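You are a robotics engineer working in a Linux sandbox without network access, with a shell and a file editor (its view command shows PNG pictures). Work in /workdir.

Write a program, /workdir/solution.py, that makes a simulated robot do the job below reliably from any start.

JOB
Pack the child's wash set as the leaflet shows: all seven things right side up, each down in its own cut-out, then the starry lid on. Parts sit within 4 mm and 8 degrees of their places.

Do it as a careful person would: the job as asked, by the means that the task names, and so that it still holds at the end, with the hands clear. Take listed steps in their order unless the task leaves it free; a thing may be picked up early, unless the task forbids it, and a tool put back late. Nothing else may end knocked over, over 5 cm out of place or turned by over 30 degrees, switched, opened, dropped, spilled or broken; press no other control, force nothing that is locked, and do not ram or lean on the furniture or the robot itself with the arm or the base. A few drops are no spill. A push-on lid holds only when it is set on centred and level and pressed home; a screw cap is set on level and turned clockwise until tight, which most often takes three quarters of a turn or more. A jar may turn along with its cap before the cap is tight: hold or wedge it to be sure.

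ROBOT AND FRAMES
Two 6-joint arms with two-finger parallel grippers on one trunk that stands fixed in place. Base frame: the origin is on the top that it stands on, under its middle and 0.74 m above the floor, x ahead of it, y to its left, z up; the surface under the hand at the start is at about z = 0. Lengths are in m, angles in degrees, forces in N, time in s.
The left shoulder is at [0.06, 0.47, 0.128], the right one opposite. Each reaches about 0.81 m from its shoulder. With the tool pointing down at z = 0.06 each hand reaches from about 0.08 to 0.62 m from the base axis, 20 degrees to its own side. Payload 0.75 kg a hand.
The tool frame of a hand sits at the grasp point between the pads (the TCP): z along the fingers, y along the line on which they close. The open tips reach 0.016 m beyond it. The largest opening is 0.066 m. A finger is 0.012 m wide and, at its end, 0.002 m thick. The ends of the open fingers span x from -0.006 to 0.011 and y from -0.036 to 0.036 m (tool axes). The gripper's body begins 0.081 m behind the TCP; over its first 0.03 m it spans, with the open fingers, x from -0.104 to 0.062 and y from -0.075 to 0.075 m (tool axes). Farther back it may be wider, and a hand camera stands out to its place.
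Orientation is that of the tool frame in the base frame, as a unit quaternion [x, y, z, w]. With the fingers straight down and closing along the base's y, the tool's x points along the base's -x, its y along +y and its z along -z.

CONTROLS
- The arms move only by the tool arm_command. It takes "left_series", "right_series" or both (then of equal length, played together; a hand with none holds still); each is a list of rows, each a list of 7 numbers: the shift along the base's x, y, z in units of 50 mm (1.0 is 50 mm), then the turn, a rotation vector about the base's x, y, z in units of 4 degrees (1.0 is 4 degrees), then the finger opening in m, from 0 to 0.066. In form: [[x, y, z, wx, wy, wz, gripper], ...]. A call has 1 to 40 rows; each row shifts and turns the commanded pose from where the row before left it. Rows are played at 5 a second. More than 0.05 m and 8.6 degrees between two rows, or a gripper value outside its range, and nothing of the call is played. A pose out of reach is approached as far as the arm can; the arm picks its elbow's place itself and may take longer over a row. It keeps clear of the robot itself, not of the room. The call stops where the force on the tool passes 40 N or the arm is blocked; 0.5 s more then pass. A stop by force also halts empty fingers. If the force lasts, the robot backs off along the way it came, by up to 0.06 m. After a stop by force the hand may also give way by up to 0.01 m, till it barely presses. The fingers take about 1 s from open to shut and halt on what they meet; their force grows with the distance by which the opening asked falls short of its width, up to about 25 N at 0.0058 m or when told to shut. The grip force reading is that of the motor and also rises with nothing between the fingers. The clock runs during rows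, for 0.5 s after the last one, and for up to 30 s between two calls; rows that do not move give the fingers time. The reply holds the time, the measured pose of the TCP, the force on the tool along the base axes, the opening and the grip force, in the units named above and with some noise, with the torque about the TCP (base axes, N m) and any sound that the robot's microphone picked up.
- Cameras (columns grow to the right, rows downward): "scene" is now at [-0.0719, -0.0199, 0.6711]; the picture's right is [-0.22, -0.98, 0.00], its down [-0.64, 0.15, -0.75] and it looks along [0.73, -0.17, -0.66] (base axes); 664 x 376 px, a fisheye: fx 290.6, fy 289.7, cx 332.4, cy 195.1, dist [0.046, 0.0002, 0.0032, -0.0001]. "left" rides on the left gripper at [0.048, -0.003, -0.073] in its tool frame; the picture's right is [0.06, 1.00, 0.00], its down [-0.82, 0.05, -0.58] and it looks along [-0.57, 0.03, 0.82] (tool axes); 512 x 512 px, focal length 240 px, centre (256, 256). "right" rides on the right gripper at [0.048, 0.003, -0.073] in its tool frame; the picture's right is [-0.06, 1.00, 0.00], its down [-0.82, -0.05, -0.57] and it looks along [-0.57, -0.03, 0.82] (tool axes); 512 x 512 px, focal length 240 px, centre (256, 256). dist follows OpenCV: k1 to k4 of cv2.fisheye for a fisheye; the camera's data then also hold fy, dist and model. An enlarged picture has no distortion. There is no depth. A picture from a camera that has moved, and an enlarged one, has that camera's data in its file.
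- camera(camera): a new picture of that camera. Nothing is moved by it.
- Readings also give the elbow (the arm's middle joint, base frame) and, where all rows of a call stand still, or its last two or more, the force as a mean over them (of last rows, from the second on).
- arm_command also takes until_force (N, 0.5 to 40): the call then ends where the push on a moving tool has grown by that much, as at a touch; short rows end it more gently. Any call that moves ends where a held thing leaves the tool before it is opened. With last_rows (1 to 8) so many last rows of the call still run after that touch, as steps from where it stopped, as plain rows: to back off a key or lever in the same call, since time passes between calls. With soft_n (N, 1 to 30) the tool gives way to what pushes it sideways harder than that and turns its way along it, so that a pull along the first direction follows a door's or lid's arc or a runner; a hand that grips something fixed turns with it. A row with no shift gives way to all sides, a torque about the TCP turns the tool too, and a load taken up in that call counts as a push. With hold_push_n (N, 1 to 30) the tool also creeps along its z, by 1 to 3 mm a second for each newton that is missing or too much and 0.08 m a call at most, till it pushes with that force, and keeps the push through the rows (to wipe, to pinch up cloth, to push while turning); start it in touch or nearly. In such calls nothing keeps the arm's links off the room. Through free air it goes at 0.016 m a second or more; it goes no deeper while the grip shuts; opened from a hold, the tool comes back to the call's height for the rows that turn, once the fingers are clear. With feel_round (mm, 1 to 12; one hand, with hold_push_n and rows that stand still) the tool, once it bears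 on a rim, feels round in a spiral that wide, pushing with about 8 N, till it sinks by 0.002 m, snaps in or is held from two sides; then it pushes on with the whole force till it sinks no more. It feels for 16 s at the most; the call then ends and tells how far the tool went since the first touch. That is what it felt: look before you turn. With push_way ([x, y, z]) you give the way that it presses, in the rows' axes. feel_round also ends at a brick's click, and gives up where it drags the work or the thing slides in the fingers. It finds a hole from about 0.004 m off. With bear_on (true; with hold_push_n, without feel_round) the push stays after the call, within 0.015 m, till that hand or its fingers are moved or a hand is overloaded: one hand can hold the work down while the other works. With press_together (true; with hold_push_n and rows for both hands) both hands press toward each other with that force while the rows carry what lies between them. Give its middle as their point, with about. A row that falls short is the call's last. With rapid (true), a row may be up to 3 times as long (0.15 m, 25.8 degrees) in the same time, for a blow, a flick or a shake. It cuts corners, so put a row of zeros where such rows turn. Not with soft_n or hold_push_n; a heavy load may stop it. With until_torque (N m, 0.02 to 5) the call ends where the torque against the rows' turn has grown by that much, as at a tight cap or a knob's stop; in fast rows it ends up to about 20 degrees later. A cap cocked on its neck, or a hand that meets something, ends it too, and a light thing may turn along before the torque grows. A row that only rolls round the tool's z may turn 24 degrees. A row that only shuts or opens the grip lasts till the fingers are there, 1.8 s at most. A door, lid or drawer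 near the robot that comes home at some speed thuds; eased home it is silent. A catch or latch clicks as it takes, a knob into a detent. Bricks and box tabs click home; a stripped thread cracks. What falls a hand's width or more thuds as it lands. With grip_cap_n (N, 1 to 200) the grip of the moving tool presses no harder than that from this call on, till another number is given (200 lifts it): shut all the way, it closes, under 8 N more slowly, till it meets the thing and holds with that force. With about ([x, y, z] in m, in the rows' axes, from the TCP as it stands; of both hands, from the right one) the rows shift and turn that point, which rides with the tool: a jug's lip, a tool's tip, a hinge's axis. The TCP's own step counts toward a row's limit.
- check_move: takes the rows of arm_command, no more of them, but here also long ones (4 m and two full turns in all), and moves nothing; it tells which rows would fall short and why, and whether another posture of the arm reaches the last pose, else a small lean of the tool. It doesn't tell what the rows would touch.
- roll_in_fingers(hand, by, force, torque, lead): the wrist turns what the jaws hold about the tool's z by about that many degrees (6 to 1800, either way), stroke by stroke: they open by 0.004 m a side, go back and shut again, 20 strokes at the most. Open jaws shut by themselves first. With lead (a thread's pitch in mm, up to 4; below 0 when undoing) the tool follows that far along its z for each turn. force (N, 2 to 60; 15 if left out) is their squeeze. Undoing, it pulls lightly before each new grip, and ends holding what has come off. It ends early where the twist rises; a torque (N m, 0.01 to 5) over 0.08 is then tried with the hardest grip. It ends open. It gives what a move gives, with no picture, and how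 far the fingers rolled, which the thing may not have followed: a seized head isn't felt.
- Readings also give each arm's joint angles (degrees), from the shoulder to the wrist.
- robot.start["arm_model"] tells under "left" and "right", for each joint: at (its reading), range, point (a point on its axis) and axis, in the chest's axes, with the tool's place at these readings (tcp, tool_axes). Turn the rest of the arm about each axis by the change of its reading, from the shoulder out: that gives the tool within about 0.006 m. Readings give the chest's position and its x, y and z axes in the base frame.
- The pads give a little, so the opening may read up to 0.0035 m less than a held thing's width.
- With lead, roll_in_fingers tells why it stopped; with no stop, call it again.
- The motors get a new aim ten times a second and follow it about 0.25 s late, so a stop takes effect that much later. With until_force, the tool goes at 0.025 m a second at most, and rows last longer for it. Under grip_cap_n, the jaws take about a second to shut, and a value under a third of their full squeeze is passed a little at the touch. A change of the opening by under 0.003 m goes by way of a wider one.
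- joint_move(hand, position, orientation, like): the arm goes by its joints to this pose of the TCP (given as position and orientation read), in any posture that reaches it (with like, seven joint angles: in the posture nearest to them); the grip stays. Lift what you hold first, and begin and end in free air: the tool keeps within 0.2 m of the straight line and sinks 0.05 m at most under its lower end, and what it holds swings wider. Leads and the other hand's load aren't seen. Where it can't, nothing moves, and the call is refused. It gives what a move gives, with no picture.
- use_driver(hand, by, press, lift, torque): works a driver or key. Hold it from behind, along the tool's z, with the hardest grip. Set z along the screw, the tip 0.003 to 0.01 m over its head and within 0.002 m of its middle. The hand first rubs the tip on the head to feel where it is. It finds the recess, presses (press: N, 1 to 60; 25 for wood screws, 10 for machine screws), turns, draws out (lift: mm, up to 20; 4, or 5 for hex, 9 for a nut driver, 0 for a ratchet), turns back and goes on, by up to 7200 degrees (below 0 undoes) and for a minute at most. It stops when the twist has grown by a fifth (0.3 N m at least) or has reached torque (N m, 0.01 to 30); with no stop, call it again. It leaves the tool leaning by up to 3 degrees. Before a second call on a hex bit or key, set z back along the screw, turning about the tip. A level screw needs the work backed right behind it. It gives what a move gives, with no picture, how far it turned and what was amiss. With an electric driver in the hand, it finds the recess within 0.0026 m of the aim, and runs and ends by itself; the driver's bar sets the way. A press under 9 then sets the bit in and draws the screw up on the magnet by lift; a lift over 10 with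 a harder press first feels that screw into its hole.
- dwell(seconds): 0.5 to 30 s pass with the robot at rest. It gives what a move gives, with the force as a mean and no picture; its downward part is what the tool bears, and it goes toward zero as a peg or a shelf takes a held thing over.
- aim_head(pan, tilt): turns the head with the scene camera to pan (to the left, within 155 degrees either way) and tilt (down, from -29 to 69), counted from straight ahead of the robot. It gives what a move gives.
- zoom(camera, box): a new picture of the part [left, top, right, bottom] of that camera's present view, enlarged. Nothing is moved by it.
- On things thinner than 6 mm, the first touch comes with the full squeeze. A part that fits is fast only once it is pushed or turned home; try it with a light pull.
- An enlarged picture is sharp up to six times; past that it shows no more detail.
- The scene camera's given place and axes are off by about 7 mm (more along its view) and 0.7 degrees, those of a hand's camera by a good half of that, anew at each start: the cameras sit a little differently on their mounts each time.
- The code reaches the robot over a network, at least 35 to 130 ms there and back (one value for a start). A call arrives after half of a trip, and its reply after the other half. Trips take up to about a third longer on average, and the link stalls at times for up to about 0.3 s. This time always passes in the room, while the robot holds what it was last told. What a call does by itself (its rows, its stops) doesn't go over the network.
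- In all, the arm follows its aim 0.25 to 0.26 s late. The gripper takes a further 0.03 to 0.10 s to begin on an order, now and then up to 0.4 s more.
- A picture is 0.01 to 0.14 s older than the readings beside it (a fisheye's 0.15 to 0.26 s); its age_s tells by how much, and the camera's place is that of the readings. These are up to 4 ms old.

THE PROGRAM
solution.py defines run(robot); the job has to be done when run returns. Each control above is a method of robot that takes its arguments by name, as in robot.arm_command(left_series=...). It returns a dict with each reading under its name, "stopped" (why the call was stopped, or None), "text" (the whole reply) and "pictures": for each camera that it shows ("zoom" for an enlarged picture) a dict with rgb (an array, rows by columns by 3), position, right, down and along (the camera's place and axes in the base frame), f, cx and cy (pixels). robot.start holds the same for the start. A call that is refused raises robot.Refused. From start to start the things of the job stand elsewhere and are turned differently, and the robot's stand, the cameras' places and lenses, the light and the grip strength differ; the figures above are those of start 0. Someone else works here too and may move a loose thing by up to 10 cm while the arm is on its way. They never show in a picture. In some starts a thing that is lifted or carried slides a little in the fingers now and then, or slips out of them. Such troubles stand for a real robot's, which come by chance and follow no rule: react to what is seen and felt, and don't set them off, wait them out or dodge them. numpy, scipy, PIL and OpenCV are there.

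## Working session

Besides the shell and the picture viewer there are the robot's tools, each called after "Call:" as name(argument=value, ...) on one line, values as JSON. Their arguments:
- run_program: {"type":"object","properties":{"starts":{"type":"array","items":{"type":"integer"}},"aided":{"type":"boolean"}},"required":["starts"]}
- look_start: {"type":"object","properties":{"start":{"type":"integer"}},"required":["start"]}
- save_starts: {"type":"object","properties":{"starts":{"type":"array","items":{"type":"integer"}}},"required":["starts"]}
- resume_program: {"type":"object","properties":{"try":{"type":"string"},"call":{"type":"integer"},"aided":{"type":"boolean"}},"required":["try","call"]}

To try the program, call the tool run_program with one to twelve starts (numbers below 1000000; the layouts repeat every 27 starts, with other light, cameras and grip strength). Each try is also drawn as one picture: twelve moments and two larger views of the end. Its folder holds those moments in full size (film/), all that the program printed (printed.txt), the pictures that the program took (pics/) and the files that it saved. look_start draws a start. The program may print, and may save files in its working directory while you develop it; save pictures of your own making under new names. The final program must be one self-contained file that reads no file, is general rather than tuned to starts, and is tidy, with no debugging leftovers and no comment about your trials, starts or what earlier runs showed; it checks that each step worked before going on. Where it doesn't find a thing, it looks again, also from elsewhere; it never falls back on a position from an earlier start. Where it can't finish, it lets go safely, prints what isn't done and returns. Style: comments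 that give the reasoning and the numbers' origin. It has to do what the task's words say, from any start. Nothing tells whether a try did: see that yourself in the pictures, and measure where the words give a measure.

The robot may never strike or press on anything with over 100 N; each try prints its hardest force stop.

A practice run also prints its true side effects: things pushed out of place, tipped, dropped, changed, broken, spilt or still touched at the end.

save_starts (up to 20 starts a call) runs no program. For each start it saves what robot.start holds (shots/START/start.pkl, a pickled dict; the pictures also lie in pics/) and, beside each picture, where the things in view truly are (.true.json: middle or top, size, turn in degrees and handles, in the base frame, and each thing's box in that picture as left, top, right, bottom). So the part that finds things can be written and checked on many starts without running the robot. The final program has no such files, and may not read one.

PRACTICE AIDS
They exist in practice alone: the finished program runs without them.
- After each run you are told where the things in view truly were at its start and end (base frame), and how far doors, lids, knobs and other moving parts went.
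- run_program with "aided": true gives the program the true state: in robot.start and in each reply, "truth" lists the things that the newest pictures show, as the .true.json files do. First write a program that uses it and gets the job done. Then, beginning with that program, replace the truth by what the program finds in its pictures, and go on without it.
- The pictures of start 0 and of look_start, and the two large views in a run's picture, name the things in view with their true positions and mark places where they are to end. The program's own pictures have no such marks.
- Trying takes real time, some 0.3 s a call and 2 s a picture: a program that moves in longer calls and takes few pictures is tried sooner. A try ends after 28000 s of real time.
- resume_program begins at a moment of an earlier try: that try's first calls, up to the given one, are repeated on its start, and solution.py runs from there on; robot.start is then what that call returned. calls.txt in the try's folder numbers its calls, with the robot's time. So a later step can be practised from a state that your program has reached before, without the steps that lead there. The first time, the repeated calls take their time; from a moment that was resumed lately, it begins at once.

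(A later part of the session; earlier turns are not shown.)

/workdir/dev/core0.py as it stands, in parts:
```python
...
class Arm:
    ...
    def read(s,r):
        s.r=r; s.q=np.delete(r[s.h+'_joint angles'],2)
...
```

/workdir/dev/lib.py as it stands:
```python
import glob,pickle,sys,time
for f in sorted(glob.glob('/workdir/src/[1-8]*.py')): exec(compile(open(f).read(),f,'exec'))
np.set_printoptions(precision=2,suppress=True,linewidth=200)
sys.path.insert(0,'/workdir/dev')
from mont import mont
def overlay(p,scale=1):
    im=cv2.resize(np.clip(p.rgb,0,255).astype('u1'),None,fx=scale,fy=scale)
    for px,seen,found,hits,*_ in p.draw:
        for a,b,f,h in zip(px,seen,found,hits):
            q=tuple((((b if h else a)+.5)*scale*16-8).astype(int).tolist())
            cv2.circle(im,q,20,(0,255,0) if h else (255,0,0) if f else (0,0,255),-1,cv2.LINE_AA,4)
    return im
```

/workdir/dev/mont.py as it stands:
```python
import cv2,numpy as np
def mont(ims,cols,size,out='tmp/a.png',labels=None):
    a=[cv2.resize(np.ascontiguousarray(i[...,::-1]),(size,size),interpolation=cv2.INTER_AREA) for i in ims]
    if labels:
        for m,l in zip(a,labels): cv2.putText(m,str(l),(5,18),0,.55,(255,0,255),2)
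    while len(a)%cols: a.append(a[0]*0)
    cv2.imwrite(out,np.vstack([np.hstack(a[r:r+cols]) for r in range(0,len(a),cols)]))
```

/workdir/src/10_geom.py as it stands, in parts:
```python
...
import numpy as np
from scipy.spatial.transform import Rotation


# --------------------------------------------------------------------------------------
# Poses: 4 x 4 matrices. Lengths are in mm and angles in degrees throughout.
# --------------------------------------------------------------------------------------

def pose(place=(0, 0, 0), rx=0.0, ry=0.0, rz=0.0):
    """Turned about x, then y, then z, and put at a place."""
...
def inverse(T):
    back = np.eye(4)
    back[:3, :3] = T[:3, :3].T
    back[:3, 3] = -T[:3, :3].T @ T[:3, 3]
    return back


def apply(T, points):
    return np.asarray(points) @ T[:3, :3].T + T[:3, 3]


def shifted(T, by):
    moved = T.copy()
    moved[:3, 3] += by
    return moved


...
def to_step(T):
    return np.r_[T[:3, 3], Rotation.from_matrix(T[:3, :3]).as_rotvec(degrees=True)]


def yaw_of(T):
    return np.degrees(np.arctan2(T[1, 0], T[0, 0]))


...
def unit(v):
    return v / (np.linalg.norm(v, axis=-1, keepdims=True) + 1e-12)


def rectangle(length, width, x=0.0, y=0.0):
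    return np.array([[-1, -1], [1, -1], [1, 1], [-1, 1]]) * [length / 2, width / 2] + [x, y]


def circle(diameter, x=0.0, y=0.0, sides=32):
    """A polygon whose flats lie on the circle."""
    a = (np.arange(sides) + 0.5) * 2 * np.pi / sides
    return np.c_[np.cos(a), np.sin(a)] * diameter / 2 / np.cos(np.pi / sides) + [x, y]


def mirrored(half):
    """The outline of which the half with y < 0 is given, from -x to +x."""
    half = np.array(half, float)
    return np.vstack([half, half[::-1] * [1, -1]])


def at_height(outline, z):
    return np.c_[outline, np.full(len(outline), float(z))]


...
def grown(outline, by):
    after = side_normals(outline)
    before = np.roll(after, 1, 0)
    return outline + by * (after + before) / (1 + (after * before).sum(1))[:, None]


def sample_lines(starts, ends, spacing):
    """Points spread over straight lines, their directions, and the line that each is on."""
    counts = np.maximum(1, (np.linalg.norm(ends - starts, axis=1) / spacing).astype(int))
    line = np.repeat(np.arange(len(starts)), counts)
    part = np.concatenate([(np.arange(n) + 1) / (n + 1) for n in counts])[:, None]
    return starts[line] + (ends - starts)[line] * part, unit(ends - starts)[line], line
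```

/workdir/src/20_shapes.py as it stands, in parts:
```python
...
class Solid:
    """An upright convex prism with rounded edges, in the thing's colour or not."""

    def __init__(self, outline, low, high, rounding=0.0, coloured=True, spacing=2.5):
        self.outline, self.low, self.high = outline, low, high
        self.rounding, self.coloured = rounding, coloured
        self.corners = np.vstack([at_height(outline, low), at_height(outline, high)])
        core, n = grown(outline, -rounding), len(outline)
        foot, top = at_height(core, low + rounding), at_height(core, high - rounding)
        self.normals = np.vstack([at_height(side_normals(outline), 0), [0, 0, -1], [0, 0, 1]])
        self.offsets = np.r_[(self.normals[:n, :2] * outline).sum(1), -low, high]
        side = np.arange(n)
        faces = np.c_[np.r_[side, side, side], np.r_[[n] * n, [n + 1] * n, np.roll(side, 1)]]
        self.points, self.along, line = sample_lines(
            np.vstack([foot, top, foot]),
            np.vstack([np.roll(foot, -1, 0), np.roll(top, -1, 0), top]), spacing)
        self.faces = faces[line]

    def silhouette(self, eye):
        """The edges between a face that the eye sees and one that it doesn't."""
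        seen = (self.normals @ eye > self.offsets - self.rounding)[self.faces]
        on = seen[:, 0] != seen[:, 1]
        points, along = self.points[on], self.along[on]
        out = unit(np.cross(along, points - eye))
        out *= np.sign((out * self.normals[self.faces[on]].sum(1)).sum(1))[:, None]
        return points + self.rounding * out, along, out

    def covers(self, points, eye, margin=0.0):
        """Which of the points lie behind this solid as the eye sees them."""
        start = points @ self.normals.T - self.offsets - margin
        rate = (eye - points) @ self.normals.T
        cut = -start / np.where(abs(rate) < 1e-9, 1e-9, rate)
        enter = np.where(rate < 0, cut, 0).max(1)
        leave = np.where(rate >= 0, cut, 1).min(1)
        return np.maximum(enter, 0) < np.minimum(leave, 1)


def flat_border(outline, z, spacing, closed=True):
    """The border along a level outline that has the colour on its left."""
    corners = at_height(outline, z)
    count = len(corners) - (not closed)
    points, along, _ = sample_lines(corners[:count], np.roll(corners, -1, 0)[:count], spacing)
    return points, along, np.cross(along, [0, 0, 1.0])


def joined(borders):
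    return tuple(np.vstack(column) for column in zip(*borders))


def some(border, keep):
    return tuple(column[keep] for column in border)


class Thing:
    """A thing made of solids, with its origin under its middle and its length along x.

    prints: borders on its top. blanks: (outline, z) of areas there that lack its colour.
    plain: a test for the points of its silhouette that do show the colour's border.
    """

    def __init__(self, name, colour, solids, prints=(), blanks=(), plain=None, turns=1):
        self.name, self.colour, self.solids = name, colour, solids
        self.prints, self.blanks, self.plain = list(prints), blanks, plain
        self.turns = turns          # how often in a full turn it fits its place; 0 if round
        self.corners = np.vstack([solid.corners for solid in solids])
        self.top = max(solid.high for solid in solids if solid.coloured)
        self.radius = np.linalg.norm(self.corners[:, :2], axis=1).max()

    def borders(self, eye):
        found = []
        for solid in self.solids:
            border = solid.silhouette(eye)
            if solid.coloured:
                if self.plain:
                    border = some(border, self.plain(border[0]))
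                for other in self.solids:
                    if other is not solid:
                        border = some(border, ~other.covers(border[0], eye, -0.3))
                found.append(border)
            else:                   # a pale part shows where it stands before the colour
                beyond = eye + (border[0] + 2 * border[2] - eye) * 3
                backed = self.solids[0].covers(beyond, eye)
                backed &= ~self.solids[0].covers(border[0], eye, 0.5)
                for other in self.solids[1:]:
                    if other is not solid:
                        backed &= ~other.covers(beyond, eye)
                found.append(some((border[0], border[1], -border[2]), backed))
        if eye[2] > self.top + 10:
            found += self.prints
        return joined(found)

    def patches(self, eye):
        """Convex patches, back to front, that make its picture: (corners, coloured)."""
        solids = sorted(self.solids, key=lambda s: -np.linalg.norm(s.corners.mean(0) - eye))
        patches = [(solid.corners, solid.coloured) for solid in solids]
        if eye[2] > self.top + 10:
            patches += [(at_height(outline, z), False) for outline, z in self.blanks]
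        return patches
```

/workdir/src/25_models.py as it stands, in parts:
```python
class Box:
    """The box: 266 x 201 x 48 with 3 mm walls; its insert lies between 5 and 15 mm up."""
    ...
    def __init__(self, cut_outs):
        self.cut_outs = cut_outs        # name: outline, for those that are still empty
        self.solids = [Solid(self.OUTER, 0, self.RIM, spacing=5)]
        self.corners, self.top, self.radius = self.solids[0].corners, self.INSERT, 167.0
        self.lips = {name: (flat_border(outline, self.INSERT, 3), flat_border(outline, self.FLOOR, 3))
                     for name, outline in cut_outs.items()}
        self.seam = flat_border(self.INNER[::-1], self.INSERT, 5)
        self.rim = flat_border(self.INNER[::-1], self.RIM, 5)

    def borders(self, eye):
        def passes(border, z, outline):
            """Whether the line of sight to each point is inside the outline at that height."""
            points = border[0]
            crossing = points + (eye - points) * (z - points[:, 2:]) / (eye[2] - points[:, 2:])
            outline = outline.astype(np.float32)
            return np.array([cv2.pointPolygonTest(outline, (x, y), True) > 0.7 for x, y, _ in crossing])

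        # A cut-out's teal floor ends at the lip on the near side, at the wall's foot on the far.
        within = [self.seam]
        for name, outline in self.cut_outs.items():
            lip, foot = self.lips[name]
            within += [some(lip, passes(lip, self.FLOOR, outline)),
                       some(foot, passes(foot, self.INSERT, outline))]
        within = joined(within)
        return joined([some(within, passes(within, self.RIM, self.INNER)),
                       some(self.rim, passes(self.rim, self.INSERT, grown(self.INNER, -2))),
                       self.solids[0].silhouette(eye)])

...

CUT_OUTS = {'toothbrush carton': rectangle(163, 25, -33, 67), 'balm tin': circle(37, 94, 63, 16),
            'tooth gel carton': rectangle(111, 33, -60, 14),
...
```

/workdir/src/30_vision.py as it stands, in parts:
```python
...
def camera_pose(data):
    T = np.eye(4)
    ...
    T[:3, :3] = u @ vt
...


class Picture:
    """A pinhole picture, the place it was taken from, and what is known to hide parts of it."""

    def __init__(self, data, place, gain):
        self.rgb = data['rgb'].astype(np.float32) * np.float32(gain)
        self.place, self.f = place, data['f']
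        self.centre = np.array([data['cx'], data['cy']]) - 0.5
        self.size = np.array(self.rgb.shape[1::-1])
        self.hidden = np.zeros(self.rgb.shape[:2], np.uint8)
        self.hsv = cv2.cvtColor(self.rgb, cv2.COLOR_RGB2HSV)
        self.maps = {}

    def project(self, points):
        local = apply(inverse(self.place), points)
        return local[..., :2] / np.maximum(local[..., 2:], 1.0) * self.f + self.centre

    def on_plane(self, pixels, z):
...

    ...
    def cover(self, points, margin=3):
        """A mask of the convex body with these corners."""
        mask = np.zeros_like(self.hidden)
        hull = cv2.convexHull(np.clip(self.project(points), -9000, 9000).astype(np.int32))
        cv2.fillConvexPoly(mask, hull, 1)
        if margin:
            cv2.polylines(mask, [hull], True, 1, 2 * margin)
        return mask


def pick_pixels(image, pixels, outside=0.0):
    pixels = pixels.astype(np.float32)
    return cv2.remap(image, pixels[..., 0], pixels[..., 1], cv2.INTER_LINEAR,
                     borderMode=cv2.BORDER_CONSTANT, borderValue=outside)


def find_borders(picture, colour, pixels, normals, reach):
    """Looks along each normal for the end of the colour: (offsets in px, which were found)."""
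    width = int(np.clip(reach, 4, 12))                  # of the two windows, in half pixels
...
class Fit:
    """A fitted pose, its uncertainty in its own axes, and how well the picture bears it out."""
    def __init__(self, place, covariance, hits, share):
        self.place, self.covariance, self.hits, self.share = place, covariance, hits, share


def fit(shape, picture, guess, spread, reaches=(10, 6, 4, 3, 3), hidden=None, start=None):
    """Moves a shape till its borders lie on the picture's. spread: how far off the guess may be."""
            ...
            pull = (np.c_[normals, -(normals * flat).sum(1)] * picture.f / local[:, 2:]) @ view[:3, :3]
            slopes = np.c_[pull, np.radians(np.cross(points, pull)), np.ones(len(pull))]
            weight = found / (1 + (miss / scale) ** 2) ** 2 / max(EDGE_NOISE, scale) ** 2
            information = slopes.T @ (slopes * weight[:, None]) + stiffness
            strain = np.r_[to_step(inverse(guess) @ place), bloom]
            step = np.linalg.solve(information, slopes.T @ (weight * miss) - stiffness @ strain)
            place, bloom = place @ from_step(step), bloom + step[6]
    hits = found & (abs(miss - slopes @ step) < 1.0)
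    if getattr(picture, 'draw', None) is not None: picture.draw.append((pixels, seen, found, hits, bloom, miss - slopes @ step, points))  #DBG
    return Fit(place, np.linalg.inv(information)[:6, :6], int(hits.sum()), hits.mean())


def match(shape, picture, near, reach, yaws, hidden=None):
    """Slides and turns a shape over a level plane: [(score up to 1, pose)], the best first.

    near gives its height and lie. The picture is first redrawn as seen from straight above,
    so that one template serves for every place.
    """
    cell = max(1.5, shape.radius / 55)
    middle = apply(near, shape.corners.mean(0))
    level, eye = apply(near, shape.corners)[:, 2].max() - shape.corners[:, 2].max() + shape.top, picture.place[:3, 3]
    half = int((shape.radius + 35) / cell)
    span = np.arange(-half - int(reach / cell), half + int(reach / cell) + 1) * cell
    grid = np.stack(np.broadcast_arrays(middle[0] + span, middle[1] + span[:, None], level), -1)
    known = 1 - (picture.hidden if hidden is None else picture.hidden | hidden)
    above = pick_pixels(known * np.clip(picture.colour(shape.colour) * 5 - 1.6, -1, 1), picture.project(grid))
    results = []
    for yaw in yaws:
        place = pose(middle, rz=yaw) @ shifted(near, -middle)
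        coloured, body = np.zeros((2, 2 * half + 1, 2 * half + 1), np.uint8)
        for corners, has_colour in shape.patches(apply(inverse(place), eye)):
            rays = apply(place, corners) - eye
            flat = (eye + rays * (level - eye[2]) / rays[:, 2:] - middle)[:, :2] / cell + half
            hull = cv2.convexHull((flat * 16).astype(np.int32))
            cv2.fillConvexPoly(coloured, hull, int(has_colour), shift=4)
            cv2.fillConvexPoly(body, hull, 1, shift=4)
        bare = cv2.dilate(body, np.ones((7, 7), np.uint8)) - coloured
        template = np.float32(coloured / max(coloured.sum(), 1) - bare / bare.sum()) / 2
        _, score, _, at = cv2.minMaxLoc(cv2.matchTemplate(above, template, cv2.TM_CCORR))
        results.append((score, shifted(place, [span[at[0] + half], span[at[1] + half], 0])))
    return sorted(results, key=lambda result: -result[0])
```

```bash
cd /workdir && python3 - <<'E'
import pickle,numpy as np
for s in (1,16,25,20):
    T,log=pickle.load(open(f'runs/008_start{s}/log.pkl','rb'))
    for l in log[:3]: print({k:v for k,v in l[4].items() if k not in('rgb','right','down','age_s')},l[4]['rgb'].shape)
S=pickle.load(open('shots/3/start.pkl','rb')); print(S.keys()); print({k:v for k,v in S['pictures']['scene'].items() if k!='rgb'})
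for i in range(27):
    S=pickle.load(open(f'shots/{i}/start.pkl','rb')); p=S['pictures']; print(i,round(p['scene']['f']),p['scene']['cx'],p['scene']['cy'],p['left']['f'],p['right']['f'],S['chest position'],end=' | ')
E
df -h /workdir | tail -1
```

```text
{'position': array([-0.0834,  0.0067,  0.651 ]), 'along': array([ 0.5724,  0.0502, -0.8184]), 'f': 290.6, 'cx': 332.4, 'cy': 195.1, 'fy': 289.7, 'dist': array([ 0.046 ,  0.0002,  0.0032, -0.0001]), 'model': 'fisheye'} (376, 664, 3)
{'position': array([-0.0834,  0.0067,  0.651 ]), 'along': array([ 0.5724,  0.0502, -0.8184]), 'f': 562.1, 'cx': 512.4, 'cy': 275.1} (664, 664, 3)
{'position': array([-0.0834,  0.0067,  0.651 ]), 'along': array([ 0.5724,  0.0502, -0.8184]), 'f': 556.9, 'cx': 138.3, 'cy': 275.0} (664, 664, 3)
{'position': array([-0.0836,  0.0068,  0.6509]), 'along': array([ 0.5703,  0.0508, -0.8199]), 'f': 290.6, 'cx': 332.4, 'cy': 195.1, 'fy': 289.7, 'dist': array([ 0.046 ,  0.0002,  0.0032, -0.0001]), 'model': 'fisheye'} (376, 664, 3)
{'position': array([-0.0836,  0.0068,  0.6509]), 'along': array([ 0.5703,  0.0508, -0.8199]), 'f': 562.1, 'cx': 512.4, 'cy': 275.1} (664, 664, 3)
{'position': array([-0.0836,  0.0068,  0.6509]), 'along': array([ 0.5703,  0.0508, -0.8199]), 'f': 556.9, 'cx': 138.3, 'cy': 275.0} (664, 664, 3)
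{'position': array([-0.0835,  0.0067,  0.6509]), 'along': array([ 0.5713,  0.0496, -0.8192]), 'f': 290.6, 'cx': 332.4, 'cy': 195.1, 'fy': 289.7, 'dist': array([ 0.046 ,  0.0002,  0.0032, -0.0001]), 'model': 'fisheye'} (376, 664, 3)
{'position': array([-0.0835,  0.0067,  0.6509]), 'along': array([ 0.5713,  0.0496, -0.8192]), 'f': 562.1, 'cx': 512.4, 'cy': 275.1} (664, 664, 3)
{'position': array([-0.0835,  0.0067,  0.6509]), 'along': array([ 0.5713,  0.0496, -0.8192]), 'f': 556.9, 'cx': 138.3, 'cy': 275.0} (664, 664, 3)
{'position': array([-0.0835,  0.0066,  0.6509]), 'along': array([ 0.5711,  0.0492, -0.8194]), 'f': 290.6, 'cx': 332.4, 'cy': 195.1, 'fy': 289.7, 'dist': array([ 0.046 ,  0.0002,  0.0032, -0.0001]), 'model': 'fisheye'} (376, 664, 3)
{'position': array([-0.0835,  0.0066,  0.6509]), 'along': array([ 0.5711,  0.0492, -0.8194]), 'f': 562.1, 'cx': 512.4, 'cy': 275.1} (664, 664, 3)
{'position': array([-0.0835,  0.0066,  0.6509]), 'along': array([ 0.5711,  0.0492, -0.8194]), 'f': 556.9, 'cx': 138.3, 'cy': 275.0} (664, 664, 3)
dict_keys(['stopped', 'text', 'time_s', 'left_position', 'left_orientation', 'left_ft_force', 'left_torque', 'left_opening', 'left_grasp_force', 'left_joint angles', 'left_elbow', 'right_position', 'right_orientation', 'right_ft_force', 'right_torque', 'right_opening', 'right_grasp_force', 'right_joint angles', 'right_elbow', 'chest position', 'chest axes', 'head pan, tilt', 'pictures', 'arm_model'])
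{'position': array([-0.0742,  0.0096,  0.6639]), 'right': array([ 0.1106, -0.9939,  0.    ]), 'down': array([-0.7136, -0.0794, -0.6961]), 'along': array([ 0.6918,  0.077 , -0.718 ]), 'f': 290.6, 'cx': 332.4, 'cy': 195.1, 'fy': 289.7, 'dist': array([ 0.046 ,  0.0002,  0.0032, -0.0001]), 'model': 'fisheye', 'age_s': 0.163}
0 291 332.4 195.1 239.9 239.9 [-0.0001, 0.0, 0.1279] | 1 291 332.4 195.1 239.9 239.9 [0.0001, 0.0, 0.1279] | 2 291 332.4 195.1 239.9 239.9 [-0.0001, -0.0001, 0.128] | 3 291 332.4 195.1 239.9 239.9 [-0.0, -0.0, 0.1281] | 4 291 332.4 195.1 239.9 239.9 [0.0001, -0.0001, 0.1281] | 5 291 332.4 195.1 239.9 239.9 [-0.0002, -0.0001, 0.1281] | 6 291 332.4 195.1 239.9 239.9 [0.0, -0.0001, 0.1281] | 7 291 332.4 195.1 239.9 239.9 [-0.0001, 0.0, 0.128] | 8 291 332.4 195.1 239.9 239.9 [-0.0001, 0.0002, 0.1281] | 9 291 332.4 195.1 239.9 239.9 [-0.0002, 0.0001, 0.1279] | 10 291 332.4 195.1 239.9 239.9 [-0.0001, -0.0, 0.128] | 11 291 332.4 195.1 239.9 239.9 [-0.0002, 0.0001, 0.1279] | 12 291 332.4 195.1 239.9 239.9 [-0.0002, -0.0001, 0.128] | 13 291 332.4 195.1 239.9 239.9 [0.0001, 0.0, 0.128] | 14 291 332.4 195.1 239.9 239.9 [-0.0, -0.0, 0.128] | 15 291 332.4 195.1 239.9 239.9 [-0.0, -0.0, 0.128] | 16 291 332.4 195.1 239.9 239.9 [-0.0002, 0.0, 0.128] | 17 291 332.4 195.1 239.9 239.9 [0.0001, -0.0, 0.128] | 18 291 332.4 195.1 239.9 239.9 [0.0001, -0.0, 0.1281] | 19 291 332.4 195.1 239.9 239.9 [-0.0002, -0.0, 0.1281] | 20 291 332.4 195.1 239.9 239.9 [-0.0001, -0.0, 0.1279] | 21 291 332.4 195.1 239.9 239.9 [-0.0002, -0.0001, 0.128] | 22 291 332.4 195.1 239.9 239.9 [0.0, 0.0001, 0.1281] | 23 291 332.4 195.1 239.9 239.9 [-0.0001, -0.0, 0.128] | 24 291 332.4 195.1 239.9 239.9 [-0.0001, -0.0001, 0.128] | 25 291 332.4 195.1 239.9 239.9 [0.0001, 0.0001, 0.128] | 26 291 332.4 195.1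 239.9 239.9 [0.0, 0.0, 0.1279] | /dev/vda        252G  1.9G   80G   3% /
```

```bash
cd /workdir && python3 - <<'E'
s=open('src/20_shapes.py').read()
a=s.index('    def silhouette'); b=s.index('    def covers')
s=s[:a]+'''    def silhouette(self, eye):
        """The edges between a face that the eye sees and one that it doesn't.

        A glossy side that is only grazed mirrors the table, so its top edge counts as well.
        """
        lit = unit(eye - self.points)[:, None] @ self.normals[self.faces].transpose(0, 2, 1)
        seen, grazed = lit[:, 0] > 0, lit[:, 0] < 0.25
        on = seen[:, 0] != seen[:, 1]
        if self.glossy:
            on |= seen.all(1) & (grazed[:, 0] != grazed[:, 1])
        points, along = self.points[on], self.along[on]
        out = unit(np.cross(along, points - eye))
        averted = self.normals[self.faces[np.arange(len(on)), lit[:, 0].argmin(1)]][on]
        out *= np.sign((out * averted).sum(1))[:, None]
        return points + self.rounding * out, along, out

'''+s[b:]
s=s.replace("rounding=0.0, coloured=True, spacing=2.5):","rounding=0.0, coloured=True, glossy=False, spacing=2.5):").replace("self.rounding, self.coloured = rounding, coloured","self.rounding, self.coloured, self.glossy = rounding, coloured, glossy")
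a=s.index('class Thing:')
s=s[:a]+'''class Thing:
    """A thing made of solids, with its origin under its middle and its length along x.

    turns: how often in a full turn it fits its place.
    grip: (x, z, width): the fingertips' place on it, and its width there.
    prints: borders on its top. blanks: (outline, z) of areas there that lack its colour.
    plain: a test for the points of its silhouettes that do show the colour's border.
    """

    def __init__(self, name, colour, solids, turns, grip, prints=(), blanks=(), plain=None):
        self.name, self.colour, self.solids, self.turns = name, colour, solids, turns
        self.grip_x, self.grip_z, self.width = grip
        self.prints, self.blanks, self.plain = list(prints), blanks, plain
        self.corners = np.vstack([solid.corners for solid in solids])
        self.size = np.ptp(self.corners, axis=0)
        self.top = solids[0].high
        self.radius = np.linalg.norm(self.corners[:, :2], axis=1).max()

    def borders(self, eye):
        body, found = self.solids[0], []
        for solid in self.solids:
            points, along, out = solid.silhouette(eye)
            keep = self.plain(points) if self.plain else np.ones(len(points), bool)
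            others = [other for other in self.solids[1:] if other is not solid]
            if solid is not body:       # a pale part shows where it stands before the body
                behind = eye + (points + 2 * out - eye) * 3
                keep &= body.covers(behind, eye) & ~body.covers(points, eye, 0.5)
                for other in others:
                    keep &= ~other.covers(behind, eye)
                out = -out
            found.append(some((points, along, out), keep))
        if eye[2] > self.top + 10:
            found += self.prints
        found = joined(found)
        for other in self.solids[1:]:
            found = some(found, ~other.covers(found[0], eye, -0.8))
        return found

    def patches(self, eye):
        """Convex patches, back to front, that make its picture: (corners, coloured)."""
        solids = sorted(self.solids, key=lambda s: -np.linalg.norm(s.corners.mean(0) - eye))
        patches = [(solid.corners, solid is self.solids[0]) for solid in solids]
        if eye[2] > self.top + 10:
            patches += [(at_height(outline, z), False) for outline, z in self.blanks]
        return patches
'''
s=s.replace("rounding=0.0, coloured=True, glossy","rounding=0.0, glossy").replace("self.rounding, self.coloured, self.glossy = rounding, coloured, glossy","self.rounding, self.glossy = rounding, glossy")
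s=s.replace('"""An upright convex prism with rounded edges, in the thing\'s colour or not."""','"""An upright convex prism with rounded edges."""')
s=s.replace("    turns: how often","    The first solid is its coloured body; the others are pale.\n    turns: how often")
open('src/20_shapes.py','w').write(s)

s=open('src/25_models.py').read()
s=s[:s.index('CUT_OUTS =')]
s=s.replace("self.corners, self.top, self.radius = self.solids[0].corners, self.INSERT, 167.0","self.corners, self.top, self.radius = self.solids[0].corners, self.INSERT, 167.0\n        self.size = np.ptp(self.corners, axis=0)")
s+='''class Fingers:
    """The straight edges near the fingertips, in the tool frame, as the hand's camera sees them."""

    name, colour = 'fingers', 'dark'
    TIP = np.array([2.5, 0.0, 16.0])    # midway between the middles of the two tips

    def __init__(self, opening):
        self.opening = opening

    def section(self, back, side):
        """A finger's corners so far behind its tip: a 10 x 1.8 mm end that widens as a wedge."""
        near, far = 5 + 0.2 * back, -5 - 0.367 * back
        inner, outer = 0.103 * back - 0.13, 1.64 + 0.443 * back
        corners = np.array([[near, inner, -back], [near, outer, -back],
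                            [far, outer, -back], [far, inner, -back]])
        return (corners + [0, self.opening / 2, 0]) * [1, side, 1] + self.TIP

    def borders(self, eye):
        lines = []
        for side in (-1, 1):
            tip = self.section(0, side)
            lines += [(self.section(20, side)[1], tip[1], [1, 0, 0]), (tip[0], tip[3], [0, -side, 0]),
                      (tip[3], self.section(35, side)[3], [0, -side, 0])]
        starts, ends, outs = np.array(lines).transpose(1, 0, 2)
        points, along, line = sample_lines(starts, ends, 1.2)
        return points, along, outs[line]


# The set, as measured in close pictures. The tips grip 11 mm up, so that they stay just
# above the insert when a thing is down in its 10 mm deep cut-out.
ROUND = 24      # a round thing is tried at this many turns


def carton(name, colour, length, width, height):
    """Along one edge of its top runs a band of another colour, three waves long."""
    x = np.linspace(-length / 2, length / 2, 37)[1:-1]
    wave = np.c_[x, -width * (0.361 + 0.052 * np.sin(6 * np.pi * (x / length + 0.5)))]
    return Thing(name, colour, [Solid(rectangle(length, width), 0, height, 1.3, glossy=True)], 2,
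                 (0, 11, width), [flat_border(wave, height, 2.5, closed=False)],
                 [(rectangle(length, 0.14 * width, 0, -0.43 * width), height)],
                 lambda p: (p[:, 1] > -0.28 * width) | (p[:, 2] < height - 2))


def tin(name, colour, diameter, height):
    """A coloured cap, 9 mm deep, on a pale pot."""
    return Thing(name, colour, [Solid(circle(diameter), height - 9, height, 1.3),
                                Solid(circle(diameter - 2, sides=12), 0, height - 9)],
                 ROUND, (0, 11, diameter), plain=lambda p: p[:, 2] > height - 9.5)


def shampoo():
    label = rectangle(59.3, 26.7, -9.9)
    return Thing('shampoo', 'green', [Solid(rectangle(76.2, 40, -9.9), 0, 26, 6, glossy=True),
                                      Solid(rectangle(20, 24, 38), 2, 24)],
                 1, (-8, 11, 40), [flat_border(label[::-1], 26, 2.5)], [(label, 26)],
                 lambda p: (p[:, 0] < 20) | (abs(p[:, 1]) > 14))


def boat():
    """Hull, cabin and funnel."""
    return Thing('bath boat', 'red',
                 [Solid(mirrored([(-31, -18), (11, -18), (31, -4)]), 0, 24.5, 2.5, glossy=True),
                  Solid(rectangle(25.7, 22, -11.2), 23, 32, 1.5),
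                  Solid(circle(10, -11.2, 0, 12), 32, 39, 1)], 1, (-7, 11, 36))


def starry_lid():
    """A 21 mm deep lid with a round knob. The dots among its stars serve as marks."""
    dots = [(-128.9, 51.5, 5.4), (-123.1, -89.8, 6.1), (-116.2, -30.6, 7.1), (-103.8, -6.2, 6.7),
            (-92.8, -22.7, 6.9), (-72.7, 83.2, 5.9), (-61.1, -17.3, 7.0), (-39.3, 87.5, 7.1),
            (-24.6, 97.1, 5.7), (-22.9, -44.5, 5.7), (-2.8, -76.6, 6.2), (-1.6, 85.4, 5.1),
            (12.0, -85.0, 6.6), (51.9, 7.3, 5.9), (55.2, 74.4, 6.7), (65.4, -20.1, 7.6),
            (82.9, -55.8, 5.0), (121.8, 99.4, 6.6)]
    return Thing('lid', 'teal', [Solid(rectangle(275, 210), 0, 21, 0.5, spacing=5),
                                 Solid(circle(29, sides=12), 21, 47)], 1, (0, 29, 29),
                 [flat_border(circle(d, x, y, 8)[::-1], 21, 5) for x, y, d in dots],
                 plain=lambda p: np.hypot(p[:, 0], p[:, 1]) > 30)


# The leaflet's order: each thing, the middle of its cut-out in the box, and that cut-out's
# outline, which leaves 1.5 mm all round.
STEPS = [(carton('toothbrush carton', 'orange', 160, 22, 22), (-33, 67), rectangle(163, 25)),
         (tin('balm tin', 'pink', 34, 22), (94, 63), circle(37, sides=16)),
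         (carton('tooth gel carton', 'blue', 108, 30, 26), (-60, 14), rectangle(111, 33)),
         (shampoo(), (64, 6), mirrored([(-49.5, -21.5), (29.5, -21.5), (29.5, -13.5), (49.5, -13.5)])),
         (carton('soap carton', 'yellow', 62, 44, 24), (-82, -52), rectangle(65, 47)),
         (tin('cream tin', 'purple', 48, 24), (-3, -52), circle(51, sides=16)),
         (boat(), (77, -55), mirrored([(-32.5, -19.5), (11.5, -19.5), (32.5, -4.8)]))]
THINGS = [thing for thing, _, _ in STEPS]
CUT_OUTS = {thing: outline + middle for thing, middle, outline in STEPS}
LID = starry_lid()
HOMES = {thing: pose((*middle, Box.FLOOR)) for thing, middle, _ in STEPS}
HOMES[LID] = pose((0, 0, Box.RIM - 18))     # its 3 mm top rests on the rim
'''
s=s.replace("# name: outline, for those","# thing: outline, for those").replace("{name: (flat_border","{thing: (flat_border").replace("for name, outline in cut_outs.items()}","for thing, outline in cut_outs.items()}").replace("for name, outline in self.cut_outs.items():\n            lip, foot = self.lips[name]","for thing, outline in self.cut_outs.items():\n            lip, foot = self.lips[thing]")
open('src/25_models.py','w').write(s)

s=open('src/30_vision.py').read()
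s=s.replace('''        self.maps = {}

''','''        self.maps = {}
        self.index = next(COUNTER); self.gain = gain  #DBG

''',1)
s=s.replace('''        return mask

''','''        return mask

    def mask(self, placed, margin=3):
        """A mask of shapes at their places, given as (shape, place)."""
        mask = np.zeros_like(self.hidden)
        for shape, place in placed:
            for solid in shape.solids:
                mask |= self.cover(apply(place, solid.corners), margin)
        return mask

''',1)
s=s.replace('''class Picture:''','''def white_balance(rgb):
    """Gains that take most of the tint out of the table, the largest pale area in view.

    A quarter of it is left in, lest the table turn pink where it lies in bluish shade.
    """
    pixels = rgb[::4, ::4].reshape(-1, 3).astype(float)
    most = pixels.max(1)
    pale = (pixels.min(1) > 0.5 * most) & (most >= np.percentile(most, 50))
    table = np.median(pixels[pale], 0) + 1 if pale.sum() > 200 else np.ones(3)
    return (table[1] / table) ** 0.75


class Picture:''',1)
s=s.replace("    if getattr(picture, 'draw', None) is not None: picture.draw.append((pixels, seen, found, hits, bloom, miss - slopes @ step, points))  #DBG\n    return Fit(place, np.linalg.inv(information)[:6, :6], int(hits.sum()), hits.mean())",
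"    result = Fit(place, np.linalg.inv(information)[:6, :6], int(hits.sum()), hits.mean())\n    dbg_fit(shape, picture, guess, spread, reaches, hidden, start, result, (pixels, seen, found, hits, bloom, miss - slopes @ step, points))  #DBG\n    return result")
s=s.replace('''    level, eye = apply(near, shape.corners)[:, 2].max() - shape.corners[:, 2].max() + shape.top, picture.place[:3, 3]
''','''    level, eye = apply(near, [0, 0, shape.top])[2], picture.place[:3, 3]
''')
s+='''

def locate(shape, picture, near, reach, yaws, spread, hidden=None, heights=(0,)):
    """Matches a shape within reach of a place and fits it there. None if it isn't there."""
    matches = sorted((found for z in heights
                      for found in match(shape, picture, shifted(near, [0, 0, z]), reach, yaws, hidden)),
                     key=lambda found: -found[0])
    # The match is good to about 3 mm, which sets how far the fit has to look at first.
    blur = int(np.clip(3 * picture.f / np.linalg.norm((picture.place - near)[:3, 3]), 5, 14))
    best = None
    for score, start in matches[:4]:
        if score < 0.3:
            break
        level = shifted(start, [0, 0, near[2, 3] - start[2, 3]])
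        found = fit(shape, picture, level, spread, (blur, blur, 6, 4, 3, 3), hidden, start)
        found.score = score
        if best is None or found.share > best.share:
            best = found
        if best.share > 0.8:
            break
    return best if best and best.share > 0.4 and best.hits >= 12 else None
'''
s=s.replace("self.place, self.covariance, self.hits, self.share = place, covariance, hits, share","self.place, self.covariance, self.hits, self.share = place, covariance, hits, share\n        self.score = 0.0        # of the match that it came from")
open('src/30_vision.py','w').write(s)
E
cat > src/11_debug.py <<'E'
import itertools, pickle, time  #DBG
np.set_printoptions(precision=2, suppress=True, linewidth=220)  #DBG
COUNTER = itertools.count(); FITS = []; LOG = []; CLOCK = [0.0]; MOVES = []  #DBG
def note(*a): LOG.append('%6.1f ' % CLOCK[0] + ' '.join(('%.2f' % x if isinstance(x, (float, np.floating)) else str(x)) for x in a))  #DBG
def dbg_fit(shape, p, guess, spread, reaches, hidden, start, r, draw):  #DBG
    if getattr(p, 'draw', None) is not None: p.draw.append(draw)  #DBG
    FITS.append(dict(name=shape.name, index=p.index, place=p.place.copy(), gain=p.gain, guess=guess, spread=spread, reaches=reaches, start=start, t=CLOCK[0], cuts=[t.name for t in getattr(shape, 'cut_outs', ())],  #DBG
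                     hidden=cv2.imencode('.png', hidden)[1], result=r.place, share=r.share, hits=r.hits, cov=r.covariance, draw=draw))  #DBG
def dbg_save():  #DBG
    open('log.txt', 'w').write('\n'.join(LOG) + '\n'); pickle.dump((FITS, MOVES), open('fits.pkl', 'wb'))  #DBG
E
cat > src/35_scene.py <<'E'


# --------------------------------------------------------------------------------------
# The table as the head sees it
# --------------------------------------------------------------------------------------

ON_TABLE = [10, 10, 1.5, 0.5, 0.5, 6]   # spread of a guess for a thing that lies flat


class Head:
    """The scene camera. Its place is given only to 7 mm and 0.7 degrees, and is corrected."""

    AIMS = [(5, 55), (25, 50), (-15, 50), (5, 66)]      # the first shows the whole table

    def __init__(self, robot):
        self.robot, self.lens = robot, robot.start['pictures']['scene']
        self.correction, self.gain, self.aim, self.given = np.eye(4), None, None, None

    def turn_to(self, aim):
        if aim != self.aim:
            self.robot.aim_head(pan=aim[0], tilt=aim[1])
            self.aim = aim
            self.given = camera_pose(self.robot.camera(camera='scene')['pictures']['scene'])
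            next(COUNTER)  #DBG

    def look(self, points):
        """An enlarged, undistorted picture that takes in these points."""
        local = apply(inverse(self.given @ self.correction), points)
        angle = np.arctan2(np.linalg.norm(local[:, :2], axis=1), local[:, 2])[:, None]
        bent = angle * (1 + self.lens['dist'][0] * angle ** 2)
        pixels = unit(local[:, :2]) * bent * self.lens['f'] + [self.lens['cx'], self.lens['cy']]
        box = square_about(pixels, 60, self.lens['rgb'].shape[1::-1])
        data = self.robot.zoom(camera='scene', box=box)['pictures']['zoom']
        if self.gain is None:
            self.gain = white_balance(data['rgb'])
        return Picture(data, self.given @ self.correction, self.gain)


def square_about(pixels, least, size):
    """A square box round these pixels that stays within a picture of that size."""
    low, high = np.clip(pixels.min(0), 0, size), np.clip(pixels.max(0), 0, size)
    side = np.clip((high - low).max(), least, min(size))
    corner = np.clip((low + high - side) / 2, 0, np.subtract(size, side))
    return [int(v) for v in (*corner, *(corner + side))]


def levelled(place, z=0.0):
    return pose((place[0, 3], place[1, 3], z), rz=yaw_of(place))


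def on_board(points):
    """From the leaflet's own (rightward, upward) to its frame: it leans back by 27 degrees."""
    right, up = np.asarray(points, float).T
    return np.c_[up * np.sin(np.radians(27)), -right, up * np.cos(np.radians(27))]


BOARD = on_board([(-210, 0), (210, 0), (210, 297), (-210, 297)])        # an A3 sheet


def find_leaflet(picture):
    """The middle of the leaflet's foot, found by the three teal lids in its bottom row."""
    lids = [np.array(outline, float) for outline in (
        [(-186, 37), (-127, 26), (-116, 63), (-175, 75)], [(-74, 33), (7, 17), (25, 73), (-58, 91)],
        [(82, 15), (171, 15), (171, 84), (82, 84)])]
    inside, outside = (on_board(np.vstack([flat_border(grown(lid, by), 0, 14)[0][:, :2]
                                           for lid in lids for by in rings]))
                       for rings in ((-3, -11), (3, 9)))
    teal = np.clip(picture.colour('teal') * 3 - 0.8, 0, 1)
    best = np.array([560.0, 0, 0])
    for reach, steps in (((200, 280, 24), (29, 41, 9)), ((14, 14, 6), (9, 9, 9))):
        x, y, yaws = (np.linspace(b - r, b + r, n) for b, r, n in zip(best, reach, steps))
        places = at_height(np.stack(np.meshgrid(x, y), -1).reshape(-1, 2), 0)[:, None]
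        scores = np.array([
            sum(sign * pick_pixels(teal, picture.project(places + apply(pose(rz=yaw), marks))).mean(1)
                for sign, marks in ((1, inside), (-1, outside))) for yaw in yaws])
        turn, at = np.unravel_index(scores.argmax(), scores.shape)
        best = np.r_[places[at, 0, :2], yaws[turn]]
    note('leaflet', best, scores.max())  #DBG
    return pose((*best[:2], 0), rz=best[2]) if scores.max() > 0.55 else None


def find_edge(picture, start, way, length):
    """How far from the base, along way, the pale table ends. start: a line across the way."""
    steps = np.arange(0, length, 3.0)
    points = np.linspace(*start, 25)[:, None] + steps[:, None] * way
    value = np.log(pick_pixels(picture.hsv[..., 2], picture.project(points), np.nan) + 10)
    drop = np.median(np.nan_to_num(value[:, :-6] - value[:, 6:]), 0)
    first = np.argmax(drop > 0.7 * drop.max())
    return (points[0, first + 5] @ way) if drop.max() > 0.1 else None


class Table:
    """Where everything stands, as last seen."""

    HALVES = [at_height(rectangle(720, 640, 370, y), 0) for y in (290, -230)]

    def __init__(self, robot):
        self.head = Head(robot)
        self.places, self.packed = {}, []
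        self.box, self.box_place, self.leaflet = Box(CUT_OUTS), None, None
        self.edges = {}

    def set_packed(self, packed):
        self.packed = packed
        self.box = Box({thing: outline for thing, outline in CUT_OUTS.items() if thing not in packed})

    def contents(self, box_place):
        return [(thing, box_place @ HOMES[thing]) for thing in self.packed]

    def survey(self, wanted):
        """Looks for the box and all that is loose, from other aims too till the wanted is seen."""
        self.places = {}
        for aim in Head.AIMS:
            self.head.turn_to(aim)
            pictures = [self.head.look(half) for half in self.HALVES]
            if not self.find_fixtures(pictures):
                continue
            for thing in [LID] + THINGS:
                if thing not in self.packed and thing not in self.places:
                    found = self.search(thing, pictures)
                    if found:
                        self.places[thing] = found.place
            if wanted in self.places:
                return
        raise Setback(f"I can't see the {wanted.name}" if self.box_place is not None else "I can't see the box")

    def find_fixtures(self, pictures):
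        """The box, which also levels the camera, the leaflet and the table's edges."""
        for picture in pictures[::-1]:
            if self.leaflet is None:
                self.leaflet = find_leaflet(picture)
        found = self.search(self.box, pictures)
        if not found:
            return False
        if self.box_place is None:
            self.box_place = levelled(found.place)
            move = self.box_place @ inverse(found.place)
            self.head.correction = inverse(self.head.given) @ move @ self.head.given
            for picture in pictures:
                picture.place = move @ picture.place
            self.leaflet = find_leaflet(pictures[1]) if self.leaflet is not None else None
            self.edges = {
                'left': find_edge(pictures[0], ([400, 440, 0], [700, 440, 0]), np.array([0, 1, 0]), 400),
                'far': find_edge(pictures[0], ([660, 380, 0], [660, 520, 0]), np.array([1, 0, 0]), 300),
                'right': find_edge(pictures[1], ([450, -440, 0], [720, -440, 0]), np.array([0, -1, 0]), 300)}
            note('edges', self.edges, 'correction', to_step(self.head.correction))  #DBG
        else:
            self.box_place = levelled(found.place)
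        return True

    def search(self, shape, pictures):
        """The best fit of a shape at any of the largest patches of its colour."""
        best = None
        for picture in pictures:
            hidden = np.zeros_like(picture.hidden)
            if self.leaflet is not None:
                hidden |= picture.cover(apply(self.leaflet, BOARD), 0)
            if shape is LID:
                hidden |= picture.mask([(self.box, self.box_place)], 1)
            elif shape is self.box and LID in self.places:
                hidden |= picture.mask([(LID, self.places[LID])], 1)
            patches = (picture.colour(shape.colour) > 0.4) & (hidden == 0)
            _, _, stats, middles = cv2.connectedComponentsWithStats(patches.astype(np.uint8))
            middles = picture.on_plane(middles[1:], shape.top)
            area = stats[1:, 4] * (np.linalg.norm(middles - picture.place[:3, 3], axis=1) / picture.f) ** 2
            area *= (middles[:, 1] > -560) & (middles[:, 0] > -80) & (middles[:, 0] < 820)
            for patch in np.argsort(-area)[:2]:
                if area[patch] < 0.1 * shape.size[0] * shape.size[1]:
                    break
                found = self.identify(shape, picture, pose((*middles[patch, :2], 0)), hidden)
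                if found and (best is None or found.score * found.share > best.score * best.share):
                    best = found
        note('search', shape.name, *((best.score, best.share, best.hits, best.place[:3, 3], yaw_of(best.place)) if best else ()))  #DBG
        return best

    def identify(self, shape, picture, near, hidden):
        if shape is self.box:
            spread = ON_TABLE if self.box_place is not None else [10, 10, 15, 2, 2, 6]
            return locate(shape, picture, near, 190, range(0, 360, 4), spread, hidden)
        if shape is LID:        # its outline is the same either way round, but its dots aren't
            found = locate(shape, picture, near, 190, range(0, 180, 4), ON_TABLE, hidden)
            if found:
                turned = fit(shape, picture, found.place @ pose(rz=180), ON_TABLE, (4, 3, 3), hidden)
                turned.score = found.score
                return max(found, turned, key=lambda f: f.hits)
            return None
        yaws = [0] if shape.turns == ROUND else range(0, 360, 5 if shape.radius > 60 else 10)
        return locate(shape, picture, near, shape.radius, yaws, ON_TABLE, hidden)
E
cat >> src/10_geom.py <<'E'
E
python3 - <<'E'
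s=open('/workdir/src/10_geom.py').read()
s=s.replace('''Rotation


# ---''','''Rotation


class Setback(Exception):
    """A step didn't work out; the text says what was seen or felt."""


# ---''',1)
open('/workdir/src/10_geom.py','w').write(s)
E
cat > tmp/t8.py <<'E'
exec(open('dev/lib.py').read())
class R:
    def __init__(s,log): s.log=log; s.start={'pictures':{'scene':log[0][4]}}; s.n=0
    def aim_head(s,**k): pass
    def camera(s,**k): return {'pictures':{'scene':s.log[0][4]}}
    def zoom(s,camera,box): s.n+=1; print(box); return {'pictures':{'zoom':s.log[2-s.n%2][4]}}
names={'shampoo':'travel shampoo','soap carton':'honey soap carton','lid':'starry lid'}
for s in (1,16,25,20):
    T,log=pickle.load(open(f'runs/008_start{s}/log.pkl','rb')); t=Table(R(log)); t0=time.time(); LOG.clear(); t.survey(THINGS[0]); print(s,time.time()-t0,t.head.gain); print('\n'.join(LOG))
    b=T['wash set box']; W=pose(np.r_[b['centre'][:2],0]*1e3,rz=b['yaw'])@inverse(t.box_place)
    for th,X in t.places.items():
        b=T[names.get(th.name,th.name)]; print(th.name,to_step(inverse(pose(np.r_[b['centre'][:2],0]*1e3,rz=b['yaw']))@W@X).round(1),end='; ')
    print()
E
python3 tmp/t8.py
```

```text
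[110, 95, 362, 348]
[298, 91, 555, 349]
1 5.382237195968628 [1. 1. 1.]
   0.0 leaflet [563.5 -49.   -1.5] 0.62
   0.0 search box 0.74 0.83 583 [295.58 -21.19   1.82] 6.85
   0.0 leaflet [560.  -49.   -1.5] 0.64
   0.0 edges {'left': np.float64(566.0), 'far': np.float64(780.0), 'right': np.float64(629.0)} correction [ 3.25 -1.73  1.48 -0.2  -0.23  0.16]
   0.0 search lid 0.76 0.65 224 [ 306.96 -371.     -4.88] -100.74
   0.0 search toothbrush carton 0.42 0.92 170 [575.18 297.57   0.76] -92.35
   0.0 search balm tin 0.57 0.83 30 [176.95 383.9   -0.14] 0.21
   0.0 search tooth gel carton 0.71 0.71 116 [528.16 448.98   0.15] -131.55
   0.0 search shampoo 0.68 1.00 133 [392.03 188.99   0.23] -98.98
   0.0 search soap carton 0.67 0.78 96 [315.19 191.49   0.02] 99.25
   0.0 search cream tin 0.69 0.97 35 [504.49 136.77  -0.13] 0.06
   0.0 search bath boat 0.76 1.00 94 [365.71 278.58   0.19] -3.57
lid [ 4.6  1.2 -4.9  0.6  1.2  0.4]; toothbrush carton [-0.5  0.8  0.8 -0.2  0.3 -0.2]; balm tin [   1.    -3.9   -0.1   -0.     0.  -146.6]; tooth gel carton [-3.6 -0.   0.1 -0.1  0.1 -0.4]; shampoo [-1.5  0.7  0.2 -0.2 -0.1 -0.8]; soap carton [ 1.5 -1.3  0.  -0.  -0.2  0.4]; cream tin [  -0.5   -0.5   -0.1    0.2   -0.  -178.8]; bath boat [ 1.2  2.   0.2 -0.   0.1 -0.4]; 
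[110, 94, 363, 347]
[298, 90, 555, 348]
16 5.592283248901367 [0.91 1.   1.24]
   0.0 leaflet [520.64 -66.5   -1.5 ] 0.81
   0.0 search box 0.76 0.93 584 [328.11 -44.62   6.67] -2.14
   0.0 leaflet [513.64 -66.5    0.  ] 0.84
   0.0 edges {'left': np.float64(566.0), 'far': np.float64(789.0), 'right': np.float64(632.0)} correction [-0.4   4.59  5.48  0.06  0.03 -0.02]
   0.0 search lid 0.85 0.95 326 [ 309.86 -348.4    -0.87] 105.64
   0.0 search toothbrush carton 0.71 0.91 116 [463.28 201.98   0.31] 79.80
   0.0 search balm tin 0.91 0.83 30 [302.22 229.51  -0.21] -0.27
   0.0 search tooth gel carton 0.68 0.89 153 [563.75 410.5    0.31] -42.54
   0.0 search shampoo 0.75 1.00 167 [212.83 404.44  -0.92] 50.42
   0.0 search soap carton 0.66 0.93 116 [604.12 223.45   0.24] -108.49
   0.0 search cream tin 0.87 0.92 33 [341.13 352.64  -0.2 ] -0.10
   0.0 search bath boat 0.78 0.96 90 [375.3  151.92   0.12] 46.04
lid [-0.8 -2.7 -0.9  0.1 -0.3  0.8]; toothbrush carton [ 1.9  2.1  0.3  0.  -0.2  0.9]; balm tin [ -1.3   2.5  -0.2  -0.    0.  -28.1]; tooth gel carton [-5.   1.9  0.3 -0.  -0.1  0.6]; shampoo [ 0.1  4.2 -0.9  0.2  0.2  0.6]; soap carton [-2.9 -2.4  0.2 -0.2  0.1  0.6]; cream tin [  2.9   2.5  -0.2   0.    0.2 -98. ]; bath boat [ 0.6  1.5  0.1  0.1 -0.   0.2]; 
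[110, 95, 362, 347]
[297, 91, 555, 348]
25 4.9331653118133545 [0.93 1.   1.18]
   0.0 leaflet [545.71  14.     1.5 ] 0.71
   0.0 search box 0.76 0.94 777 [351.81  -9.    -5.19] -92.52
   0.0 leaflet [549.21  14.     0.  ] 0.75
   0.0 edges {'left': np.float64(614.0), 'far': np.float64(774.0), 'right': np.float64(584.0)} correction [ 9.46 -4.39 -4.8  -0.07 -0.68  0.48]
   0.0 search lid 0.85 0.96 330 [ 343.84 -325.62   -0.48] 106.69
   0.0 search toothbrush carton 0.73 0.85 104 [558.36 415.72  -0.1 ] 64.19
   0.0 search balm tin 0.88 0.97 35 [185.57  48.6   -0.34] -0.61
   0.0 search tooth gel carton 0.62 0.85 145 [406.09 441.07   0.5 ] -65.55
   0.0 search shampoo 0.69 1.00 137 [316.36 212.93  -0.27] -64.63
   0.0 search soap carton 0.81 0.81 98 [106.27  55.84  -0.13] 125.95
   0.0 search cream tin 0.82 1.00 36 [439.89 250.84  -0.04] -0.02
   0.0 search bath boat 0.77 0.88 96 [229.83 318.75  -0.05] 98.40
lid [-0.9 -0.7 -0.5  0.1 -0.2  0.2]; toothbrush carton [ 1.3  3.3 -0.1  0.   0.1  0.7]; balm tin [ -0.5   1.5  -0.3  -0.    0.  145.9]; tooth gel carton [-2.2 -1.   0.5 -0.2  0.1 -0. ]; shampoo [-0.7 -0.2 -0.3 -0.2  0.  -0.1]; soap carton [-1.1  0.9 -0.1  0.2  0.1  0.5]; cream tin [-1.9 -0.8 -0.  -0.1  0.  73.5]; bath boat [ 0.9  1.9 -0.  -0.   0.1 -0.1]; 
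[110, 95, 362, 347]
[297, 91, 555, 348]
20 5.546084880828857 [0.96 1.   1.09]
   0.0 leaflet [ 542.21 -136.5     6.  ] 0.83
   0.0 search box 0.75 0.92 660 [267.48 -41.8   -9.65] -6.57
   0.0 leaflet [ 553.  -136.5    6. ] 0.86
   0.0 edges {'left': np.float64(557.0), 'far': np.float64(786.0), 'right': np.float64(638.0)} correction [ 1.14 -3.95 -8.23  0.13 -0.08  0.06]
   0.0 search lid 0.89 0.98 335 [ 289.42 -353.36    0.06] 123.40
   0.0 search toothbrush carton 0.70 0.74 143 [226.49 141.79   0.38] -167.50
   0.0 search balm tin 0.77 0.92 33 [191.37 209.56  -0.15] -0.45
   0.0 search tooth gel carton 0.80 0.92 103 [334.3  324.3    0.17] 86.20
   0.0 search shampoo 0.67 1.00 133 [387.41 173.52  -0.29] -99.94
   0.0 search soap carton 0.84 0.91 95 [504.38 246.87  -0.01] 179.22
   0.0 search cream tin 0.87 1.00 36 [ 82.17 222.8    0.  ] -0.11
   0.0 search bath boat 0.71 0.84 98 [475.7   15.02   0.08] 22.52
lid [-0.9 -0.7  0.1 -0.  -0.3 -0. ]; toothbrush carton [  -1.1    3.5    0.4    0.4    0.7 -178.9]; balm tin [  2.1  -0.3  -0.2  -0.   -0.  132.1]; tooth gel carton [ 0.7  1.9  0.2 -0.  -0.1 -0.2]; shampoo [-0.3 -1.3 -0.3 -0.3 -0.2  0.6]; soap carton [ 2.  -2.  -0.  -0.1 -0.  -0.2]; cream tin [ 0.4 -1.9  0.  -0.   0.  95.5]; bath boat [0.  1.  0.1 0.1 0.1 0.1]; 
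```

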